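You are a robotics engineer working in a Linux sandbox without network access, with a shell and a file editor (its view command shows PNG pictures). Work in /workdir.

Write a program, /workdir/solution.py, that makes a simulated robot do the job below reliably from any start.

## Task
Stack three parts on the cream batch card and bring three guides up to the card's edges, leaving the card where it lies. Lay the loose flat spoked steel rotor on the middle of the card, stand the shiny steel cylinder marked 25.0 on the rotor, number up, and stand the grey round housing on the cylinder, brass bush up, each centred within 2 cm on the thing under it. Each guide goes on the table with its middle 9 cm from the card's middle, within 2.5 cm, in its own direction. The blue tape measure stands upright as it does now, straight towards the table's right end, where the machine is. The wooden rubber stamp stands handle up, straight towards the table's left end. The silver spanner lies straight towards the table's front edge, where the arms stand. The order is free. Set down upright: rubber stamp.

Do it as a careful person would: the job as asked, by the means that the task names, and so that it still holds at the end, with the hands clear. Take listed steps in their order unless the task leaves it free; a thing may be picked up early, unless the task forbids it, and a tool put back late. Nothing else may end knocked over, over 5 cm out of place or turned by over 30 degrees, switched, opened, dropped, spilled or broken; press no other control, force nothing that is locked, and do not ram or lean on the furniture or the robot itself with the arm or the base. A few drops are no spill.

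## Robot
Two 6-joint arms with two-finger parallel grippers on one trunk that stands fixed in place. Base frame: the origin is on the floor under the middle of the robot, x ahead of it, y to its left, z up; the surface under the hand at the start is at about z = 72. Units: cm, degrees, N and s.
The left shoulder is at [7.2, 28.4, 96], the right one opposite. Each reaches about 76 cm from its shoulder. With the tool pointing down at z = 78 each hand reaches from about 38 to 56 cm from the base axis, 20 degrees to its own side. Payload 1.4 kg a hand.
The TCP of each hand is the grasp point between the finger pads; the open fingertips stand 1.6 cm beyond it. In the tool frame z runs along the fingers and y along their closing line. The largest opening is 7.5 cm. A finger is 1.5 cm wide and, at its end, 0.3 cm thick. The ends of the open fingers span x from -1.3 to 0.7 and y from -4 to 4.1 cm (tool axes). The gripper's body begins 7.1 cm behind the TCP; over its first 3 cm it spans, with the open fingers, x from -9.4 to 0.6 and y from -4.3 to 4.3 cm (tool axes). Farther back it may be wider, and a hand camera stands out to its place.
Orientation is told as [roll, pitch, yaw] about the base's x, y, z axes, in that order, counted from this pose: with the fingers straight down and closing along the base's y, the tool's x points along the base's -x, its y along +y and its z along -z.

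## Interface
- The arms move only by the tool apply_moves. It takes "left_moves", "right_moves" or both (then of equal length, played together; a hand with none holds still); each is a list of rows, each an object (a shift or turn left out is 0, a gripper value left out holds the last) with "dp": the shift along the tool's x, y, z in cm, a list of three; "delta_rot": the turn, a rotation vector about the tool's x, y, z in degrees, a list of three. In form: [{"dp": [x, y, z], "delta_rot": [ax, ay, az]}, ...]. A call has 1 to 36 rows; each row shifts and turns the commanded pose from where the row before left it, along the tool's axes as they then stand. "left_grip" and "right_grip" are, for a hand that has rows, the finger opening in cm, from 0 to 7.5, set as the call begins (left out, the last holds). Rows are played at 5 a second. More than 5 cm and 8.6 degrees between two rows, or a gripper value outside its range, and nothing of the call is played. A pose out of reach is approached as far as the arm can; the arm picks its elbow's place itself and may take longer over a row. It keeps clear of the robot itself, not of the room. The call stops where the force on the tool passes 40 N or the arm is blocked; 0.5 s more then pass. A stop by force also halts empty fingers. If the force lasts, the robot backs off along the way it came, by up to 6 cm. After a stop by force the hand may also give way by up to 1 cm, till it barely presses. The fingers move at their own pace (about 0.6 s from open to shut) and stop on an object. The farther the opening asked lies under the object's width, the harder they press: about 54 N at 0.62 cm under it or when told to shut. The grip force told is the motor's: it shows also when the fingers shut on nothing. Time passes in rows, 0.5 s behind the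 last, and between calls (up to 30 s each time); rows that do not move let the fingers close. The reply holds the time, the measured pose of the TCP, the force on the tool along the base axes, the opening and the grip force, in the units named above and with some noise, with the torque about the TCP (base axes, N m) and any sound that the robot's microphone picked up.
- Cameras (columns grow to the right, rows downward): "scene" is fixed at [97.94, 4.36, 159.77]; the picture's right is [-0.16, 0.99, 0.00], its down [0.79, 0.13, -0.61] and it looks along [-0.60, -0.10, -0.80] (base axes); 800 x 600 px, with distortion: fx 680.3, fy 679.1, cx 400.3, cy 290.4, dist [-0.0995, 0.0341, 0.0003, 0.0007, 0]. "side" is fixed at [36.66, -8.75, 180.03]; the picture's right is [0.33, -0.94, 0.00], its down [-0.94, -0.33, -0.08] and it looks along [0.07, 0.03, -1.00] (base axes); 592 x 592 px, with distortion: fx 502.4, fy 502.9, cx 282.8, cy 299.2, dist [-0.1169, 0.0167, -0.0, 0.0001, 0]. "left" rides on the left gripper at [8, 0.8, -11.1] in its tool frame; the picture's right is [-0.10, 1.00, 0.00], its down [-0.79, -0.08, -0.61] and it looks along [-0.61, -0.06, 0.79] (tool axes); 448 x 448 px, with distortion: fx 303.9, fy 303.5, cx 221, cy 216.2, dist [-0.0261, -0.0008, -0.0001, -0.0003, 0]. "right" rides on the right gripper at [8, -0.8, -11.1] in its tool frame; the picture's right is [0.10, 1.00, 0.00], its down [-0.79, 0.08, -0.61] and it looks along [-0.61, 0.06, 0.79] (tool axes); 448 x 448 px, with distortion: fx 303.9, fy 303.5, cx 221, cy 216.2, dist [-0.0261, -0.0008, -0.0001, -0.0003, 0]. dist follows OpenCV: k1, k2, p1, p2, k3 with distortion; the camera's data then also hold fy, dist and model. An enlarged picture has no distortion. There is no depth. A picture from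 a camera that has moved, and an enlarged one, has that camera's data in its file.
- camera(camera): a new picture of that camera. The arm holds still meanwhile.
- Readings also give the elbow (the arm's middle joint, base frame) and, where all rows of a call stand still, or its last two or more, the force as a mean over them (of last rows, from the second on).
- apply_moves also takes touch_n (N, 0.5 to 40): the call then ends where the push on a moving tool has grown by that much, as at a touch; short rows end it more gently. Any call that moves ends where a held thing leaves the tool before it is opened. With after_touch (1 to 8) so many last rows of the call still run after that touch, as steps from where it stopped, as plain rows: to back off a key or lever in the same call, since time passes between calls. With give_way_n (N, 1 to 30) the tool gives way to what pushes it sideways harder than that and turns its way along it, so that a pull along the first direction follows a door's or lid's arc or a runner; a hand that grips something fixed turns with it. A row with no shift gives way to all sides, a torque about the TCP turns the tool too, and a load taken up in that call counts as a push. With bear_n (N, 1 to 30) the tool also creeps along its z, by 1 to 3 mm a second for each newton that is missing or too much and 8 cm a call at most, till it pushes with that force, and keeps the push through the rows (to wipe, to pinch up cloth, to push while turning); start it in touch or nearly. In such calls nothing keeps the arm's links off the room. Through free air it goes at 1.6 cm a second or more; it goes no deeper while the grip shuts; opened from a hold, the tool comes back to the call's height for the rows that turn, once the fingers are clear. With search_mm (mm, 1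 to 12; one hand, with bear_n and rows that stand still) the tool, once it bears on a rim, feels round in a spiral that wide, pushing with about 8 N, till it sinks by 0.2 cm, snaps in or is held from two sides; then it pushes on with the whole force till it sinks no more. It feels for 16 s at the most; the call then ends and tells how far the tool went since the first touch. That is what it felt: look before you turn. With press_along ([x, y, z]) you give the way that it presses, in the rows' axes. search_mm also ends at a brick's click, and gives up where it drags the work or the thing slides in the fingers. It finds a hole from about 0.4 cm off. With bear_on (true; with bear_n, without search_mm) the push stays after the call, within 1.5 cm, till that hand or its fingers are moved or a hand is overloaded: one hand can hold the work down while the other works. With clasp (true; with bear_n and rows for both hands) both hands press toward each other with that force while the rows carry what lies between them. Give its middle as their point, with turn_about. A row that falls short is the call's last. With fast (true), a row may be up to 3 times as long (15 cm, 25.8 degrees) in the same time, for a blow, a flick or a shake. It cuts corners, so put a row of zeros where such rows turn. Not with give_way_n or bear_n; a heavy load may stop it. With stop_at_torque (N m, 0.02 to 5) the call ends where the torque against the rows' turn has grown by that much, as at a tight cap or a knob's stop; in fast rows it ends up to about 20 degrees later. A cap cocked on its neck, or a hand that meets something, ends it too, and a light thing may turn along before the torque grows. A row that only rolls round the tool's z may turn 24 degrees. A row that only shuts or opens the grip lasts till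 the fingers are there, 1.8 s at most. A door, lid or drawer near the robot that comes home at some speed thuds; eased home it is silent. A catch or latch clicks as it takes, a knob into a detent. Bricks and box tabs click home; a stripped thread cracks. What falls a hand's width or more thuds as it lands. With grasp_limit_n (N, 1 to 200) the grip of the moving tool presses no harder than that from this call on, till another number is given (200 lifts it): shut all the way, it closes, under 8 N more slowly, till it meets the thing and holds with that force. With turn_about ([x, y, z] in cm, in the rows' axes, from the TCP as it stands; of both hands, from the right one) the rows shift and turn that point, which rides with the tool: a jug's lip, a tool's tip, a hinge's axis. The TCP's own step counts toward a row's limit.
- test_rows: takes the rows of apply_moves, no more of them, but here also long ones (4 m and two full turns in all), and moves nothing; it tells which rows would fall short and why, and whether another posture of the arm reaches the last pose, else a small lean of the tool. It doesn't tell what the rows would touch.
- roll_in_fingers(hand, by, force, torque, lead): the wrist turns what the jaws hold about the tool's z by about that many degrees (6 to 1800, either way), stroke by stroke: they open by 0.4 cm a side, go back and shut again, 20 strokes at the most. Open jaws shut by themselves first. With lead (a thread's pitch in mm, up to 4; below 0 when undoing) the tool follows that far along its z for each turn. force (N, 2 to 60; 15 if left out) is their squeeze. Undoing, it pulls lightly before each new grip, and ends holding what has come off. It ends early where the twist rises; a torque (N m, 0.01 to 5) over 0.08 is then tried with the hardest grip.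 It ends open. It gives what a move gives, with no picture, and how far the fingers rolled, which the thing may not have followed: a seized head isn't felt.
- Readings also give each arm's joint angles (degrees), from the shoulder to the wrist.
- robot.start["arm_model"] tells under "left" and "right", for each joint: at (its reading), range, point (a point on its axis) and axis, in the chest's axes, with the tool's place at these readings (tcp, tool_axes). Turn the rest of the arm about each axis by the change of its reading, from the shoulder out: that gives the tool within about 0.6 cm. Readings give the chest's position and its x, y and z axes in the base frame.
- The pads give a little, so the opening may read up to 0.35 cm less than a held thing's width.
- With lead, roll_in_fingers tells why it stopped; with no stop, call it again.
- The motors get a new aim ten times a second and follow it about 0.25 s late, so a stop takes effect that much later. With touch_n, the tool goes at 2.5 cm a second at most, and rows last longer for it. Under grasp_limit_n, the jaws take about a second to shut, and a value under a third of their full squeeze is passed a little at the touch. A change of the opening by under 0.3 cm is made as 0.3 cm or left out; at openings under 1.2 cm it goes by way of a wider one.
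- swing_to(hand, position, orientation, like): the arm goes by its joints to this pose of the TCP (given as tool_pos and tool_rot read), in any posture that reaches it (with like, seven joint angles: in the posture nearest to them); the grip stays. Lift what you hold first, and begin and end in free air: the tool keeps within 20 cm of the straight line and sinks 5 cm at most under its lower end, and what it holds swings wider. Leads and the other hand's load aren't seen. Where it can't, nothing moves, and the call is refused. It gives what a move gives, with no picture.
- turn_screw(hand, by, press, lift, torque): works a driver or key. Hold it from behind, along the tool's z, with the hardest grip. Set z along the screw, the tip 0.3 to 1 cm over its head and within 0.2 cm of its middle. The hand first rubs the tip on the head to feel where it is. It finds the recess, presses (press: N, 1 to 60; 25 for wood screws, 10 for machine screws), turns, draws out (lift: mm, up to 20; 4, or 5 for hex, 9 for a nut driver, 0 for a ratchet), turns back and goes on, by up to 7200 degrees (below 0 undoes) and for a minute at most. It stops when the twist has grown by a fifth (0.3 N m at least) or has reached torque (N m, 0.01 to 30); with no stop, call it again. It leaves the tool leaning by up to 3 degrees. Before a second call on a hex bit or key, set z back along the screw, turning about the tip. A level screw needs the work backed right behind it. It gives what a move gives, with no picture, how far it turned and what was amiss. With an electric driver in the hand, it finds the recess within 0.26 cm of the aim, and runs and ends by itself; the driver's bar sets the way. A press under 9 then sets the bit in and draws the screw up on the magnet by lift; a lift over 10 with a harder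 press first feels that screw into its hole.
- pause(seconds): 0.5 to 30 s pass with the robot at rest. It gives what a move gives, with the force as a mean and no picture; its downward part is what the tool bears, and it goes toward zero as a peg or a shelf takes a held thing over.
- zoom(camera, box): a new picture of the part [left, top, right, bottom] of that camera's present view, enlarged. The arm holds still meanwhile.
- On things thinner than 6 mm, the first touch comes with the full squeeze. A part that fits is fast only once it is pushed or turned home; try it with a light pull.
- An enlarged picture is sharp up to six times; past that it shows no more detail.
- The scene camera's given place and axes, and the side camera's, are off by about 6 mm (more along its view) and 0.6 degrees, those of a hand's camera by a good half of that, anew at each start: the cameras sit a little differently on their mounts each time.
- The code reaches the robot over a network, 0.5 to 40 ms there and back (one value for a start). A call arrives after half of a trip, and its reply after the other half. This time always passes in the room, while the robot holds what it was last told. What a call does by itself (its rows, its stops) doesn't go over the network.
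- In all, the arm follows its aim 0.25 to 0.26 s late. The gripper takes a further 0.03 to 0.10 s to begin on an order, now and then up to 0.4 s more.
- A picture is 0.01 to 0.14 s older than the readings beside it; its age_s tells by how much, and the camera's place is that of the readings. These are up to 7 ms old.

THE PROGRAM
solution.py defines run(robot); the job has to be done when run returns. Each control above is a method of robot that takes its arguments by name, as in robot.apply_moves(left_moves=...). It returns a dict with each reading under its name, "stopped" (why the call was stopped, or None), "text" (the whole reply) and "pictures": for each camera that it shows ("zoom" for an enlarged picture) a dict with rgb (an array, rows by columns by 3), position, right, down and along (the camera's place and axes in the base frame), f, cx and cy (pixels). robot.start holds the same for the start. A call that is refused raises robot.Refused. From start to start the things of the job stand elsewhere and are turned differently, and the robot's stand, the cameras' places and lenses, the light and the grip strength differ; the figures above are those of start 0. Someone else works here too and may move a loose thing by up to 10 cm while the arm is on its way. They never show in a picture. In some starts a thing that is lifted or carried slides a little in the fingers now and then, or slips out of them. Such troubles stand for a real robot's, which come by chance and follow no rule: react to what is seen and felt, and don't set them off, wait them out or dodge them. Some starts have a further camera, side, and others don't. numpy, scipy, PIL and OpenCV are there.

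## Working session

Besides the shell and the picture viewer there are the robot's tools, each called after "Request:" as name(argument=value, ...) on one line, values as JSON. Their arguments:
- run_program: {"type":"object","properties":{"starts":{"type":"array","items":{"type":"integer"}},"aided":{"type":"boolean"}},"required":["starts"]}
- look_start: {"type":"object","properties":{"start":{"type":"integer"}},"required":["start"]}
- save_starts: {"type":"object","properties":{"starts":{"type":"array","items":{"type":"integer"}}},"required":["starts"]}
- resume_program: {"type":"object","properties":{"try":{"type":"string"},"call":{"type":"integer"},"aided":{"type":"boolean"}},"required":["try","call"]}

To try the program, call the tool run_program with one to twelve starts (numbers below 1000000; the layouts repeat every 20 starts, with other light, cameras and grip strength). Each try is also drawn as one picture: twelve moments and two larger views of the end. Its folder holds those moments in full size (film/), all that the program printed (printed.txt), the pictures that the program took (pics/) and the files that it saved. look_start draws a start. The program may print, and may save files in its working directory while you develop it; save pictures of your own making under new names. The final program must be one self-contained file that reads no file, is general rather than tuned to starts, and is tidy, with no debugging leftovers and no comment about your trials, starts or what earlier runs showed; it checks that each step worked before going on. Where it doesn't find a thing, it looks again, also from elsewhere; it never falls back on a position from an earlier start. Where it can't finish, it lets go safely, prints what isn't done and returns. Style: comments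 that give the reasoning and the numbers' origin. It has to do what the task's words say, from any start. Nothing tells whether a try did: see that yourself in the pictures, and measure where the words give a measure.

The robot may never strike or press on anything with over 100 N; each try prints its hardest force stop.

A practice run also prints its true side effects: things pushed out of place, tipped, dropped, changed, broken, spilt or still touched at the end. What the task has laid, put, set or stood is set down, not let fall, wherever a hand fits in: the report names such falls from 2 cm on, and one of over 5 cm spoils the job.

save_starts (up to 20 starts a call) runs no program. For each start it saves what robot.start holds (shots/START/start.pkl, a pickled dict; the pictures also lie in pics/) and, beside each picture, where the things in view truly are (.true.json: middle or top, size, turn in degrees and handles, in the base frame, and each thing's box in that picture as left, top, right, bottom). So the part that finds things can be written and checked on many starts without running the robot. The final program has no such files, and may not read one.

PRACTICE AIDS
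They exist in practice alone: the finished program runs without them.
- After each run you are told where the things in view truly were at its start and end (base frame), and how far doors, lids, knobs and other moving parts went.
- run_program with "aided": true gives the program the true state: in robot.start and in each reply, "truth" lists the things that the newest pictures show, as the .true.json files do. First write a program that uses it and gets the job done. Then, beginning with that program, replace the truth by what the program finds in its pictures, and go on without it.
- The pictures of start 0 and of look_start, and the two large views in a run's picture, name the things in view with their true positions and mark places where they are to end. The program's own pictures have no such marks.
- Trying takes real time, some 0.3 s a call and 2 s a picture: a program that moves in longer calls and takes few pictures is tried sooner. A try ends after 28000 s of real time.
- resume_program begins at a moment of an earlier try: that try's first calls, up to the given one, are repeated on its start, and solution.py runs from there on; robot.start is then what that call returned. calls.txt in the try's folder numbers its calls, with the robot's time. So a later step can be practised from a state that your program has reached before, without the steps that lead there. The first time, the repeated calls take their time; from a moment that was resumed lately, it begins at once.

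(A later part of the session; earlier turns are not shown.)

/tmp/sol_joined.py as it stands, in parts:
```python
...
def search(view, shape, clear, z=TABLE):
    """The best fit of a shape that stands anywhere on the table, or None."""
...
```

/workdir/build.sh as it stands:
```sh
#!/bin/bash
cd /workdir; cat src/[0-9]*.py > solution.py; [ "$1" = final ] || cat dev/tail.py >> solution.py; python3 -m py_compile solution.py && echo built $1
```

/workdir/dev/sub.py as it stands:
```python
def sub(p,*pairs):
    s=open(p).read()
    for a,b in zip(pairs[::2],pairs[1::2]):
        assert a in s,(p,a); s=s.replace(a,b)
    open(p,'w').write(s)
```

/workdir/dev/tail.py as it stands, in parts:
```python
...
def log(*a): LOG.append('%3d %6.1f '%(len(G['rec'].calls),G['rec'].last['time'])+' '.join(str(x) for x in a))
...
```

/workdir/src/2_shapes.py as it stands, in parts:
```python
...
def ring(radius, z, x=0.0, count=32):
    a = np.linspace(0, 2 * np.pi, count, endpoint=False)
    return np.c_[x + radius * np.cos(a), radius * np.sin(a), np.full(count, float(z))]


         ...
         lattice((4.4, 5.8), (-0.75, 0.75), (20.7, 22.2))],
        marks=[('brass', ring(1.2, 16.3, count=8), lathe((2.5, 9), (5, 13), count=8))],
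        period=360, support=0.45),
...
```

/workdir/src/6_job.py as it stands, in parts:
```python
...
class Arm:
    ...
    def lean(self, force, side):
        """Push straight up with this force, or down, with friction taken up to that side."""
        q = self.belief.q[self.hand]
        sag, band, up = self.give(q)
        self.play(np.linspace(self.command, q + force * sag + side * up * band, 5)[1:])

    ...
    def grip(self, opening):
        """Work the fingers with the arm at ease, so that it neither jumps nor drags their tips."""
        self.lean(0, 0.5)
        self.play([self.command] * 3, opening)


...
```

Request:
run_program(starts=[42,47,48,49,50,52,53,54], aided=true)

```text
start 42: the program ran to its end; ended at 322 s after 189 calls; force stops 0; side effects: none; picture: runs/013_start42/film.png
truly, at the start (base frame, cm): rotor middle [50.6, -15.8, 72.6], turned 112.0 degrees; batch card middle [52.4, -1.0, 72.0], turned -90.0 degrees; setting master middle [41.5, 10.5, 73.2], turned -76.0 degrees; tall housing middle [60.0, -30.1, 73.5], turned -90.0 degrees; tape measure middle [46.4, -28.5, 75.3], turned 0.0 degrees; stores table top [52.0, 5.0, 72.0], turned -90.0 degrees; rubber stamp middle [61.7, 22.1, 75.9], turned 0.0 degrees; spanner middle [36.9, -14.6, 72.4], turned -90.0 degrees; brass bush middle [60.0, -30.1, 74.3], turned -90.0 degrees; parts scale tare button middle [39.4, 42.4, 73.9], slid to -0.0 (shut 0.0, open 0.2)
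truly, at the end (base frame, cm): rotor middle [52.0, -1.4, 72.6], turned 130.0 degrees; batch card middle [52.4, -1.0, 72.0], turned -90.0 degrees; setting master middle [52.3, -1.4, 74.5], turned -98.0 degrees; tall housing middle [52.0, -1.5, 77.2], turned -81.0 degrees; tape measure middle [52.2, -10.0, 75.3], turned 0.0 degrees; stores table top [52.0, 5.0, 72.0], turned -90.0 degrees; rubber stamp middle [51.9, 7.9, 75.9], turned -5.0 degrees; spanner middle [43.0, -0.7, 72.4], turned -88.0 degrees; parts scale tare button middle [39.4, 42.4, 73.9], slid to -0.0 (shut 0.0, open 0.2); parts scale middle [48.0, 47.9, 72.9], turned -90.0 degrees
truly, parts that move: parts scale tare button slides from 0 (shut) to 2 (open) mm: -0 at the start, -0 to -0 on the way, -0 at the end; machine cleaner bottle trigger turns from 0 (shut) to 20 (open) degrees: -0 at the start, -0 to -0 on the way, -0 at the end
All six things are in place.
true: rot 0.6, cyl 0.3, hou 0.3, tap 0.2, rub 0.5, spa 0.5
calls 189, time 321, cpu 46

start 47: the program ran to its end; ended at 348 s after 210 calls; force stops 0; side effects: none; picture: runs/013_start47/film.png
truly, at the start (base frame, cm): rotor middle [31.7, -36.0, 72.6], turned 131.0 degrees; batch card middle [56.5, -27.7, 72.0], turned -90.0 degrees; setting master middle [35.5, 4.8, 73.2], turned 76.0 degrees; tall housing middle [55.0, -41.6, 73.5], turned -90.0 degrees; tape measure middle [45.5, -38.0, 75.3], turned 0.0 degrees; stores table top [47.0, 0.0, 72.0], turned -90.0 degrees; rubber stamp middle [49.6, 15.8, 75.9], turned 0.0 degrees; spanner middle [44.1, -21.9, 72.4], turned -90.0 degrees; brass bush middle [55.0, -41.6, 74.3], turned -90.0 degrees; parts scale tare button middle [34.4, 30.9,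 73.9], slid to -0.0 (shut 0.0, open 0.2); machine cleaner bottle middle [61.0, 18.4, 83.2], turned -150.0 degrees; machine cleaner bottle trigger middle [63.7, 19.9, 90.0], turned to -0.0 degrees (shut 0.0, open 20.0)
truly, at the end (base frame, cm): rotor middle [56.1, -27.8, 72.6], turned 168.0 degrees; batch card middle [56.5, -27.7, 72.0], turned -90.0 degrees; setting master middle [56.1, -27.9, 74.5], turned 38.0 degrees; tall housing middle [56.0, -27.8, 77.2], turned -72.0 degrees; tape measure middle [56.4, -36.7, 75.3], turned 0.0 degrees; stores table top [47.0, 0.0, 72.0], turned -90.0 degrees; rubber stamp middle [55.7, -19.2, 75.9], turned -2.0 degrees; spanner middle [47.2, -28.2, 72.4], turned -89.0 degrees; parts scale tare button middle [34.4, 30.9, 73.9], slid to -0.0 (shut 0.0, open 0.2); parts scale middle [43.0, 36.4, 72.9], turned -90.0 degrees; brass bush middle [56.0, -27.8, 78.0], turned -72.0 degrees
truly, parts that move: parts scale tare button slides from 0 (shut) to 2 (open) mm: -0 at the start, -0 to -0 on the way, -0 at the end; machine cleaner bottle trigger turns from 0 (shut) to 20 (open) degrees: -0 at the start, -0 to -0 on the way, -0 at the end
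Setback: the cylinder is not where it was
All six things are in place.
true: rot 0.4, cyl 0.1, hou 0.1, tap 0.1, rub 0.9, spa 0.6
calls 210, time 347, cpu 54

start 48: the program ran to its end; ended at 317 s after 184 calls; force stops 0; side effects: none; picture: runs/013_start48/film.png
truly, at the start (base frame, cm): rotor middle [39.0, -27.9, 72.6], turned 163.0 degrees; batch card middle [54.1, -6.7, 72.0], turned -90.0 degrees; setting master middle [37.6, -3.7, 73.2], turned -31.0 degrees; tall housing middle [55.0, -35.7, 73.5], turned -90.0 degrees; tape measure middle [44.7, -35.7, 75.3], turned 0.0 degrees; stores table top [47.0, 5.0, 72.0], turned -90.0 degrees; rubber stamp middle [45.0, 3.4, 75.9], turned 0.0 degrees; spanner middle [31.2, -5.3, 72.4], turned -90.0 degrees; brass bush middle [55.0, -35.7, 74.3], turned -90.0 degrees; parts scale tare button middle [34.4, 36.8, 73.9], slid to -0.0 (shut 0.0, open 0.2); machine cleaner bottle middle [61.0, 24.2, 83.2], turned -150.0 degrees; machine cleaner bottle trigger middle [63.7, 25.8, 90.0], turned to -0.0 degrees (shut 0.0, open 20.0)
truly, at the end (base frame, cm): rotor middle [53.5, -7.0, 72.6], turned -135.0 degrees; batch card middle [54.1, -6.7, 72.0], turned -90.0 degrees; setting master middle [53.5, -7.0, 74.5], turned -36.0 degrees; tall housing middle [53.7, -6.9, 77.2], turned -35.0 degrees; tape measure middle [53.9, -15.7, 75.3], turned 1.0 degrees; stores table top [47.0, 5.0, 72.0], turned -90.0 degrees; rubber stamp middle [53.9, 2.4, 75.9], turned -1.0 degrees; spanner middle [44.8, -7.0, 72.4], turned -90.0 degrees; parts scale tare button middle [34.4, 36.8, 73.9], slid to -0.0 (shut 0.0, open 0.2); parts scale middle [43.0, 42.3, 72.9], turned -90.0 degrees
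truly, parts that move: parts scale tare button slides from 0 (shut) to 2 (open) mm: -0 at the start, -0 to -0 on the way, -0 at the end; machine cleaner bottle trigger turns from 0 (shut) to 20 (open) degrees: -0 at the start, -0 to -0 on the way, -0 at the end
All six things are in place.
true: rot 0.7, cyl 0.0, hou 0.2, tap 0.2, rub 0.2, spa 0.4
calls 184, time 316, cpu 42

start 49: the program ran to its end; ended at 322 s after 186 calls; force stops 0; side effects: none; picture: runs/013_start49/film.png
truly, at the start (base frame, cm): rotor middle [41.4, -40.0, 72.6], turned -141.0 degrees; batch card middle [57.5, -24.2, 72.0], turned -90.0 degrees; setting master middle [40.8, -16.1, 73.2], turned 166.0 degrees; tall housing middle [55.0, -41.4, 73.5], turned -90.0 degrees; tape measure middle [48.6, -30.8, 75.3], turned 0.0 degrees; stores table top [47.0, 0.0, 72.0], turned -90.0 degrees; rubber stamp middle [42.0, 16.2, 75.9], turned 0.0 degrees; spanner middle [28.5, -11.4, 72.4], turned -90.0 degrees; parts scale tare button middle [34.4, 31.1, 73.9], slid to -0.0 (shut 0.0, open 0.2); machine cleaner bottle middle [61.0, 18.6, 83.2], turned -150.0 degrees; brass bush middle [55.0, -41.4, 74.3], turned -90.0 degrees; machine cleaner bottle trigger middle [63.7, 20.2, 90.0], turned to -0.0 degrees (shut 0.0, open 20.0); parts scale middle [43.0, 36.6, 72.9], turned -90.0 degrees
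truly, at the end (base frame, cm): rotor middle [57.1, -24.3, 72.6], turned -105.0 degrees; batch card middle [57.5, -24.2, 72.0], turned -90.0 degrees; setting master middle [56.9, -24.2, 74.5], turned 148.0 degrees; tall housing middle [56.8, -24.1, 77.2], turned -69.0 degrees; tape measure middle [57.2, -33.2, 75.3], turned 3.0 degrees; stores table top [47.0, 0.0, 72.0], turned -90.0 degrees; rubber stamp middle [57.1, -15.6, 75.9], turned 0.0 degrees; spanner middle [48.1, -23.6, 72.4], turned -89.0 degrees; parts scale tare button middle [34.4, 31.1, 73.9], slid to -0.0 (shut 0.0, open 0.2); parts scale middle [43.0, 36.6, 72.9], turned -90.0 degrees; brass bush middle [56.8, -24.1, 78.0], turned -69.0 degrees
truly, parts that move: parts scale tare button slides from 0 (shut) to 2 (open) mm: -0 at the start, -0 to -0 on the way, -0 at the end; machine cleaner bottle trigger turns from 0 (shut) to 20 (open) degrees: -0 at the start, -0 to -0 on the way, -0 at the end
All six things are in place.
true: rot 0.4, cyl 0.2, hou 0.1, tap 0.3, rub 0.6, spa 0.7
calls 186, time 320, cpu 47

start 50: the program ran to its end; ended at 318 s after 184 calls; force stops 0; side effects: none; picture: runs/013_start50/film.png
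truly, at the start (base frame, cm): rotor middle [47.5, -35.9, 72.6], turned 18.0 degrees; batch card middle [57.3, -25.1, 72.0], turned -90.0 degrees; setting master middle [54.0, -10.6, 73.2], turned 56.0 degrees; tall housing middle [60.0, -40.5, 73.5], turned -90.0 degrees; tape measure middle [35.2, -39.4, 75.3], turned 0.0 degrees; stores table top [52.0, -5.0, 72.0], turned -90.0 degrees; rubber stamp middle [38.3, 5.5, 75.9], turned 0.0 degrees; spanner middle [45.6, -8.2, 72.4], turned -90.0 degrees; parts scale tare button middle [39.4, 32.0, 73.9], slid to -0.0 (shut 0.0, open 0.2); machine cleaner bottle middle [66.0, 19.4, 83.2], turned -150.0 degrees
truly, at the end (base frame, cm): rotor middle [56.6, -25.2, 72.6], turned 39.0 degrees; batch card middle [57.3, -25.1, 72.0], turned -90.0 degrees; setting master middle [56.7, -25.1, 74.5], turned 40.0 degrees; tall housing middle [56.4, -25.2, 77.2], turned -75.0 degrees; tape measure middle [57.1, -34.1, 75.3], turned 3.0 degrees; stores table top [52.0, -5.0, 72.0], turned -90.0 degrees; rubber stamp middle [56.6, -16.4, 75.9], turned -2.0 degrees; spanner middle [47.8, -24.8, 72.4], turned -89.0 degrees; parts scale tare button middle [39.4, 32.0, 73.9], slid to -0.0 (shut 0.0, open 0.2); parts scale middle [48.0, 37.5, 72.9], turned -90.0 degrees; brass bush middle [56.4, -25.2, 78.0], turned -75.0 degrees
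truly, parts that move: parts scale tare button slides from 0 (shut) to 2 (open) mm: -0 at the start, -0 to -0 on the way, -0 at the end; machine cleaner bottle trigger turns from 0 (shut) to 20 (open) degrees: -0 at the start, -0 to -0 on the way, -0 at the end
All six things are in place.
true: rot 0.7, cyl 0.1, hou 0.3, tap 0.2, rub 0.8, spa 0.6
calls 184, time 317, cpu 55

start 52: the program ran to its end; ended at 322 s after 186 calls; force stops 0; side effects: none; picture: runs/013_start52/film.png
truly, at the start (base frame, cm): rotor middle [48.7, -18.2, 72.6], turned 144.0 degrees; batch card middle [55.1, -4.6, 72.0], turned -90.0 degrees; setting master middle [43.8, -9.5, 73.2], turned -32.0 degrees; tall housing middle [55.0, -35.8, 73.5], turned -90.0 degrees; tape measure middle [42.8, -36.5, 75.3], turned 0.0 degrees; stores table top [47.0, 0.0, 72.0], turned -90.0 degrees; rubber stamp middle [52.3, 14.0, 75.9], turned 0.0 degrees; spanner middle [36.1, -12.1, 72.4], turned -90.0 degrees; machine cleaner bottle middle [61.0, 24.2, 83.2], turned -150.0 degrees; parts scale tare button middle [34.4, 36.7, 73.9], slid to -0.0 (shut 0.0, open 0.2); brass bush middle [55.0, -35.8, 74.3], turned -90.0 degrees; machine cleaner bottle trigger middle [63.7, 25.7, 90.0], turned to -0.0 degrees (shut 0.0, open 20.0); parts scale middle [43.0, 42.2, 72.9], turned -90.0 degrees
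truly, at the end (base frame, cm): rotor middle [54.5, -4.9, 72.6], turned 148.0 degrees; batch card middle [55.1, -4.6, 72.0], turned -90.0 degrees; setting master middle [54.4, -4.9, 74.5], turned -36.0 degrees; tall housing middle [54.6, -4.9, 77.2], turned -34.0 degrees; tape measure middle [55.1, -13.6, 75.3], turned -2.0 degrees; stores table top [47.0, 0.0, 72.0], turned -90.0 degrees; rubber stamp middle [54.7, 4.6, 75.9], turned 0.0 degrees; spanner middle [46.2, -4.6, 72.4], turned -86.0 degrees; parts scale tare button middle [34.4, 36.7, 73.9], slid to -0.0 (shut 0.0, open 0.2); parts scale middle [43.0, 42.2, 72.9], turned -90.0 degrees
truly, parts that move: parts scale tare button slides from 0 (shut) to 2 (open) mm: -0 at the start, -0 to -0 on the way, -0 at the end; machine cleaner bottle trigger turns from 0 (shut) to 20 (open) degrees: -0 at the start, -0 to -0 on the way, -0 at the end
All six things are in place.
true: rot 0.7, cyl 0.1, hou 0.2, tap 0.0, rub 0.4, spa 0.1
calls 186, time 321, cpu 46

start 53: the program ran to its end; ended at 369 s after 216 calls; force stops 0; side effects: none; picture: runs/013_start53/film.png
truly, at the start (base frame, cm): rotor middle [46.5, -29.5, 72.6], turned 110.0 degrees; batch card middle [61.0, -11.0, 72.0], turned -90.0 degrees; setting master middle [46.0, -8.0, 73.2], turned 0.0 degrees; tall housing middle [55.0, -42.5, 73.5], turned -90.0 degrees; tape measure middle [31.2, -32.6, 75.3], turned 0.0 degrees; stores table top [47.0, -5.0, 72.0], turned -90.0 degrees; rubber stamp middle [30.1, 12.1, 75.9], turned 0.0 degrees; spanner middle [34.0, -20.3, 72.4], turned -90.0 degrees; parts scale tare button middle [34.4, 30.0, 73.9], slid to -0.0 (shut 0.0, open 0.2); machine cleaner bottle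 middle [61.0, 17.5, 83.2], turned -150.0 degrees; machine cleaner bottle trigger middle [63.7, 19.1, 90.0], turned to -0.0 degrees (shut 0.0, open 20.0); parts scale middle [43.0, 35.5, 72.9], turned -90.0 degrees; brass bush middle [55.0, -42.5, 74.3], turned -90.0 degrees
truly, at the end (base frame, cm): rotor middle [60.5, -11.3, 72.6], turned 143.0 degrees; batch card middle [61.0, -11.0, 72.0], turned -90.0 degrees; setting master middle [60.6, -11.2, 74.5], turned -12.0 degrees; tall housing middle [60.3, -11.4, 77.2], turned -56.0 degrees; tape measure middle [60.6, -19.8, 75.3], turned 1.0 degrees; stores table top [47.0, -5.0, 72.0], turned -90.0 degrees; rubber stamp middle [60.9, -1.8, 75.9], turned -12.0 degrees; spanner middle [52.1, -11.0, 72.4], turned -86.0 degrees; parts scale tare button middle [34.4, 30.0, 73.9], slid to -0.0 (shut 0.0, open 0.2); parts scale middle [43.0, 35.5, 72.9], turned -90.0 degrees
truly, parts that move: parts scale tare button slides from 0 (shut) to 2 (open) mm: -0 at the start, -0 to -0 on the way, -0 at the end; machine cleaner bottle trigger turns from 0 (shut) to 20 (open) degrees: -0 at the start, -0 to -0 on the way, -0 at the end
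All six things are in place.
true: rot 0.6, cyl 0.1, hou 0.4, tap 0.4, rub 0.2, spa 0.1
calls 216, time 368, cpu 47

start 54: the program ran to its end; ended at 333 s after 207 calls; force stops 0; side effects: none; picture: runs/013_start54/film.png
truly, at the start (base frame, cm): rotor middle [52.8, -21.4, 72.6], turned 142.0 degrees; batch card middle [63.6, -20.5, 72.0], turned -90.0 degrees; setting master middle [45.0, 5.2, 73.2], turned -93.0 degrees; tall housing middle [60.0, -34.3, 73.5], turned -90.0 degrees; tape measure middle [48.7, -39.5, 75.3], turned 0.0 degrees; stores table top [52.0, -5.0, 72.0], turned -90.0 degrees; rubber stamp middle [56.3, 3.8, 75.9], turned 0.0 degrees; spanner middle [33.4, -17.4, 72.4], turned -90.0 degrees; brass bush middle [60.0, -34.3, 74.3], turned -90.0 degrees; parts scale tare button middle [39.4, 38.2, 73.9], slid to -0.0 (shut 0.0, open 0.2)
truly, at the end (base frame, cm): rotor middle [63.4, -20.6, 72.6], turned 143.0 degrees; batch card middle [63.6, -20.5, 72.0], turned -90.0 degrees; setting master middle [63.4, -20.6, 74.5], turned -128.0 degrees; tall housing middle [63.5, -20.6, 77.2], turned -65.0 degrees; tape measure middle [63.4, -29.5, 75.3], turned 3.0 degrees; stores table top [52.0, -5.0, 72.0], turned -90.0 degrees; rubber stamp middle [63.2, -11.7, 75.9], turned 0.0 degrees; spanner middle [54.4, -20.7, 72.4], turned -90.0 degrees; parts scale tare button middle [39.4, 38.2, 73.9], slid to -0.0 (shut 0.0, open 0.2); parts scale middle [48.0, 43.7, 72.9], turned -90.0 degrees
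truly, parts that move: parts scale tare button slides from 0 (shut) to 2 (open) mm: -0 at the start, -0 to -0 on the way, -0 at the end; machine cleaner bottle trigger turns from 0 (shut) to 20 (open) degrees: -0 at the start, -0 to -0 on the way, -0 at the end
Setback: the housing has slipped out of the fingers
All six things are in place.
true: rot 0.2, cyl 0.0, hou 0.1, tap 0.2, rub 0.4, spa 0.3
calls 207, time 332, cpu 48
```

```bash
cd /workdir && cat > dev/ev.sh <<'E'
#!/bin/bash
for d in "$@"; do echo "== $d"; grep -h -E "SETBACK|TRUE MOVE|forget|False|Traceback" $d/log.txt | grep -v -E "TRUE MOVE [a-z ]+\[-?0\.[0-3] -?0\.[0-3] -?0\.[0-3]\].*tilt [01]$" | sed 's/  */ /g' | cut -c1-125; done
E
chmod +x dev/ev.sh; dev/ev.sh runs/013_*; grep -h "pick_up" runs/013_*/log.txt | awk '{print $(NF-3), $(NF-1), $NF}' | tr '\n' ';'
```

```text
== runs/013_start42
== runs/013_start47
 39 79.9 TRUE MOVE cylinder [1.5 -9.9 0.0] yaw 76.0 74.0 tilt 0
 40 79.9 see right cylinde False s0.00 m0.01 d[0.08 0.05 0.02] sd0.27 err[-1.66 10.20 0.05]
 41 79.9 see scene cylinde False s0.08 m0.69 d[-0.20 -0.45 0.03] sd0.36 err[-1.66 10.20 0.05]
 42 79.9 forget cylinder
 42 79.9 SETBACK the cylinder is not where it was
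== runs/013_start48
== runs/013_start49
== runs/013_start50
== runs/013_start52
== runs/013_start53
113 199.1 TRUE MOVE rubber stamp [0.1 0.0 0.4] yaw -12.0 -12.0 tilt 1
114 200.6 TRUE MOVE rubber stamp [0.1 0.5 -0.4] yaw -12.0 -12.0 tilt 0
== runs/013_start54
 79 143.8 forget housing
 79 143.8 SETBACK the housing has slipped out of the fingers
186 303.1 TRUE MOVE spanner [-0.7 0.0 0.0] yaw -90.0 -91.0 tilt 1
right t20 c0.2;right t20 c0.2;right t20 c0.4;right t15 c0.9;right t10 c0.7;left t50 c11.2;right t10 c0.2;right t10 c0.0;right t10 c0.0;right t10 c0.0;right t15 c0.5;right t45 c2.8;right t10 c0.8;right t25 c0.6;right t20 c0.3;right t20 c0.4;right t15 c0.6;left t25 c0.5;right t10 c0.9;right t10 c0.1;right t10 c0.0;right t10 c0.0;right t10 c0.2;right t30 c1.0;right t10 c1.0;right t10 c0.1;right t15 c0.1;right t20 c0.2;right t10 c0.4;right t15 c0.3;right t10 c1.1;right t20 c0.3;right t20 c0.2;right t20 c0.4;right t10 c0.8;left t25 c1.7;right t10 c0.9;right t25 c0.5;right t25 c0.5;right t25 c0.5;right t35 c2.6;right t10 c0.9;right t-5 c0.3;right t20 c0.8;right t30 c0.8;right t30 c0.8;right t30 c0.8;right t30 c0.8;right t25 c0.8;right t35 c1.2;right t10 c0.7;
```

```bash
cd /workdir && awk '$1>=104 && $1<=116' runs/013_start53/log.txt | sed 's/  */ /g' | cut -c1-130 | grep -v -E "see (right|scene) (tape|card|housing|cylind|rotor|spanner)"; echo; awk '$1>=76 && $1<=100' runs/013_start54/log.txt | sed 's/  */ /g'| cut -c1-130 | grep -v -E "see (right|scene) (tape|card|rubber|cylind|rotor|spanner)"; echo;  awk '$1>=178 && $1<=187' runs/013_start54/log.txt | sed 's/  */ /g'| cut -c1-130 | grep -v -E "see (right|scene) (tape|card|rubber|cylind|rotor|housing)"
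```

```text
104 185.6 mv r 8 [60.35 -1.42 79.91] [2 -38 51] F [8 4 -1] o 2.92 55.9 miss[-0.15 0.01 -0.10]
105 185.6 see right rubber True s0.96 m0.90 d[-0.01 -0.02 -0.02] sd0.23 err[-0.52 -0.22 -0.11] y-0
106 187.9 mv r 8 [60.28 -1.45 78.92] [2 -38 52] F [1 1 1] o 2.92 55.5 miss[-0.24 -0.03 -0.32]
107 190.0 mv r 8 [60.57 -1.37 79.31] [2 -38 52] F [-8 -4 0] o 2.92 56.0 miss[-0.06 0.04 -0.09]
108 190.0 see right rubber True s0.96 m0.89 d[0.01 0.01 -0.00] sd0.17 err[-0.58 -0.27 -0.22] y-0
109 192.3 mv r 8 [60.40 -1.42 78.68] [2 -38 52] F [9 3 -1] o 2.92 56.2 miss[-0.12 -0.00 -0.16]
110 194.5 mv r 8 [60.60 -1.35 78.82] [2 -38 52] F [2 1 0] o 2.92 55.9 miss[0.03 0.07 -0.10]
110 194.5 let_go right
110 194.5 touch_down
111 196.0 mv r 5 [60.51 -1.40 78.48] [2 -38 51] F [6 2 2] o 2.92 56.4 
112 197.5 mv r 5 [60.49 -1.37 78.45] [2 -38 51] F [5 1 2] o 2.92 55.7 
113 199.1 TRUE MOVE rubber stamp [0.1 0.0 0.4] yaw -12.0 -12.0 tilt 1
113 199.1 mv r 5 [60.58 -1.27 79.00] [2 -38 51] F [-3 -2 -1] o 2.92 56.1 
114 200.6 TRUE MOVE rubber stamp [0.1 0.5 -0.4] yaw -12.0 -12.0 tilt 0
114 200.6 mv r 4 [60.62 -1.23 79.02] [2 -38 51] F [4 1 0] o 4.7 0.0 
115 204.3 mv r 16 [58.16 -4.86 84.92] [2 -37 51] F [7 2 -1] o 4.7 0.0 miss[-0.06 0.01 -0.14]
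116 204.3 see right rubber True s0.97 m0.94 d[0.22 0.29 -0.13] sd0.70 err[-0.63 -0.46 -0.01] y-1
116 204.3 pick_up spanner None right h89 t10 c0.9

 76 138.8 mv r 4 [59.95 -34.44 73.89] [0 -30 -6] F [4 -0 -1] o 4.64 56.4 
 76 138.8 hold housing err[0.17 -0.22 -0.04]
 77 141.2 mv r 9 [59.86 -34.41 75.71] [0 -30 -6] F [2 1 -3] o 4.64 56.1 miss[-0.09 0.02 -0.19]
 77 141.2 put_down housing
 78 141.2 see right housing True s0.85 m0.82 d[-0.08 0.04 0.11] sd0.42 err[0.17 -0.17 0.04] tilt 2/0
 79 143.8 mv r 14 [60.39 -32.74 79.55] [0 -31 -4] F [1 -0 0] o 0.0 38.4 stopped in row 6 (right hand): the held thing left the too
 79 143.8 forget housing
 79 143.8 SETBACK the housing has slipped out of the fingers
 80 146.2 mv r 9 [60.23 -32.75 83.21] [0 -30 -4] F [-0 -0 -2] o 0.0 37.8 miss[-0.15 -0.02 -0.30]
 85 146.2 find_missing
 91 146.2 see scene housing True s0.86 m0.85 d[-0.02 -0.01 0.00] sd5.01 err[0.25 -0.16 -0.03]
 91 146.2 pick_up housing None right h-8 t30 c0.8
 92 152.8 mv r 8 [53.78 -33.12 83.18] [0 -30 -6] F [6 -1 -0] o 7.45 0.1 miss[-0.13 0.04 -0.12]
 93 152.8 see scene housing True s0.88 m0.85 d[0.07 0.05 0.01] sd0.41 err[0.30 -0.12 -0.03]
 94 152.8 see right housing True s0.91 m0.87 d[-0.12 -0.26 -0.18] sd0.43 err[0.23 -0.31 -0.04]
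 95 155.7 mv r 8 [56.63 -33.73 77.75] [-0 -29 -6] F [-5 1 1] o 6.94 0.1 miss[-0.20 -0.02 -0.23]
 96 155.7 see right housing True s0.92 m0.86 d[-0.00 0.01 -0.06] sd0.28 err[0.21 -0.19 -0.04]
 97 159.1 mv r 13 [59.08 -33.91 74.03] [0 -30 -6] F [-5 1 2] o 6.94 0.1 miss[-0.08 0.08 -0.24]
 98 159.1 see right housing True s0.85 m0.76 d[-0.01 -0.02 0.03] sd0.20 err[0.22 -0.19 -0.04]
 99 160.8 mv r 5 [59.24 -33.91 74.18] [0 -30 -6] F [-0 1 0] o 6.94 0.0 
100 162.3 mv r 4 [59.25 -33.94 74.19] [0 -30 -6] F [3 0 -1] o 4.56 56.2 
100 162.3 hold housing err[0.22 -0.29 -0.04]

178 291.9 mv r 8 [33.06 -17.67 75.97] [0 -11 90] F [0 -1 2] o 3.59 0.0 miss[-0.14 0.02 -0.11]
179 291.9 see right spanner True s0.74 m0.71 d[-0.07 -0.13 0.02] sd0.29 err[-0.35 0.03 0.05] y-1
180 294.5 mv r 9 [32.93 -17.41 74.03] [0 -11 91] F [-2 0 2] o 3.59 0.0 miss[-0.23 -0.01 -0.06]
181 294.5 see right spanner True s0.74 m0.71 d[0.03 0.13 -0.00] sd0.17 err[-0.33 0.13 0.05] y-1
182 296.9 mv r 8 [33.16 -17.27 73.89] [0 -11 90] F [-2 -1 2] o 3.59 0.1 miss[-0.02 0.02 0.06]
182 296.9 touch_down
183 298.4 mv r 5 [32.74 -17.38 73.63] [1 -10 90] F [-0 -1 1] o 3.59 0.1 
184 300.0 mv r 5 [32.61 -17.41 73.61] [1 -10 90] F [2 -0 4] o 3.59 0.1 
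185 301.5 mv r 5 [32.53 -17.46 73.64] [1 -10 90] F [2 1 -1] o 3.59 0.0 
186 303.1 TRUE MOVE spanner [-0.7 0.0 0.0] yaw -90.0 -91.0 tilt 1
186 303.1 mv r 4 [32.57 -17.44 73.64] [1 -10 90] F [2 1 0] o 1.25 55.4 
186 303.1 hold spanner err[0.37 0.13 0.05] y-0
187 305.4 mv r 9 [32.39 -17.57 75.53] [1 -10 90] F [0 -1 -3] o 1.25 56.1 miss[-0.18 -0.13 -0.12]
187 305.4 put_down spanner
```

```bash
cd /workdir && cat > dev/t_lean.py <<'E'
import re,sys,numpy as np
P,Rl,S={}, {}, []
for d in sys.argv[1:]:
    L=[l for l in open(d+'/log.txt') if ' see ' not in l and 'TRUE' not in l and 'CREEP' not in l]
    pos=lambda l:np.array(re.search(r'\[(.*?)\]',l).group(1).split(),float)
    mv=[];name=None;rel=None
    for l in L:
        w=l.split()
        if len(w)<3: continue
        if w[2]=='pick_up': name=w[3]
        if w[2]=='mv':
            mv.append(pos(l))
            if 'miss' in l and w[4] in('8','9'): S.append(np.array(re.search(r'miss\[(.*?)\]',l).group(1).split(),float))
            if rel and w[4]=='4': Rl.setdefault(name,[]).append(np.r_[mv[-3]-mv[rel-1],mv[-2]-mv[-3],mv[-1]-mv[-2]]); rel=None
        if w[2]=='hold': P.setdefault(name,[]).append(np.r_[mv[-2]-mv[-3],mv[-1]-mv[-2]])
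        if w[2]=='let_go': rel=len(mv)
np.set_printoptions(precision=2,suppress=True,linewidth=150)
for t,D in (('pick lean,close',P),('put touch,lean,open',Rl)):
    print(t)
    for n,v in D.items(): v=np.array(v); print('%9s'%n,v.mean(0),'max',np.abs(v).max(0))
print('small moves',len(S),np.mean(S,0),np.std(S,0))
E
python3 dev/t_lean.py runs/012_* runs/013_*
```

```text
pick lean,close
    rotor [ 0.06 -0.01  0.07  0.02 -0.01  0.01] max [0.12 0.08 0.11 0.09 0.03 0.07]
 cylinder [0.09 0.04 0.07 0.01 0.   0.01] max [0.16 0.18 0.27 0.11 0.05 0.01]
  housing [ 0.14 -0.02  0.13 -0.03 -0.   -0.03] max [0.35 0.11 0.35 0.16 0.06 0.13]
     tape [ 0.06 -0.    0.04 -0.01  0.02 -0.  ] max [0.31 0.19 0.31 0.14 0.11 0.08]
   rubber [ 0.04  0.03  0.03 -0.01  0.01  0.02] max [0.24 0.17 0.21 0.21 0.19 0.4 ]
  spanner [ 0.04 -0.01  0.07 -0.    0.01  0.  ] max [0.22 0.08 0.2  0.18 0.05 0.02]
put touch,lean,open
    rotor [-0.2  -0.07 -0.37  0.02 -0.01  0.11  0.04  0.01  0.  ] max [0.33 0.35 0.5  0.13 0.1  0.2  0.19 0.07 0.06]
 cylinder [-0.13 -0.03 -0.21  0.02  0.03  0.09  0.02  0.01  0.  ] max [0.32 0.29 0.42 0.12 0.16 0.2  0.18 0.08 0.03]
  housing [-0.11 -0.07 -0.17  0.08  0.01  0.15  0.01  0.    0.01] max [0.29 0.3  0.25 0.17 0.11 0.3  0.05 0.05 0.07]
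     tape [-0.11  0.01 -0.17 -0.04 -0.04  0.09  0.04  0.02  0.04] max [0.31 0.28 0.41 0.19 0.09 0.14 0.2  0.07 0.32]
   rubber [-0.23  0.02 -0.36  0.02  0.01  0.17  0.04  0.02  0.03] max [0.49 0.31 0.76 0.12 0.1  0.55 0.18 0.08 0.38]
  spanner [-0.23  0.02 -0.29  0.03 -0.04  0.09  0.3   0.06  0.09] max [0.6  0.43 0.67 0.08 0.11 0.22 0.55 0.13 0.15]
small moves 632 [-0.08 -0.01 -0.05] [0.16 0.13 0.19]
```

```bash
cd /workdir/dev && python3 - <<'E'
from sub import sub
sub('../src/2_shapes.py',"('brass', ring(1.2, 16.3, count=8),","('brass', ring(1.5, 16.3, count=8),")
sub('../src/6_job.py',"self.lean(0, 0.5)","self.lean(0, 0.2)")
E
export OMP_NUM_THREADS=1; (python3 t_find.py scene 0 2) > /tmp/a.txt 2>&1 & (python3 t_find.py scene 1 2) > /tmp/b.txt 2>&1; wait; cat /tmp/a.txt; echo; cat /tmp/b.txt; cd ..; ./build.sh
```

```text
20; 22; 24; 26; 28; 30; 32; 35; 38; 009_start1; 010_start11; 010_start3; 012_start45 MISS spray bottle; 013_start42; 013_start48; 013_start50; 013_start53; 
21; 23; 25; 27; 29; 31; 33; 36; 39; 010_start0; 010_start2; 012_start44; 012_start46 MISS spray bottle; 013_start47; 013_start49; 013_start52; 013_start54; built
```

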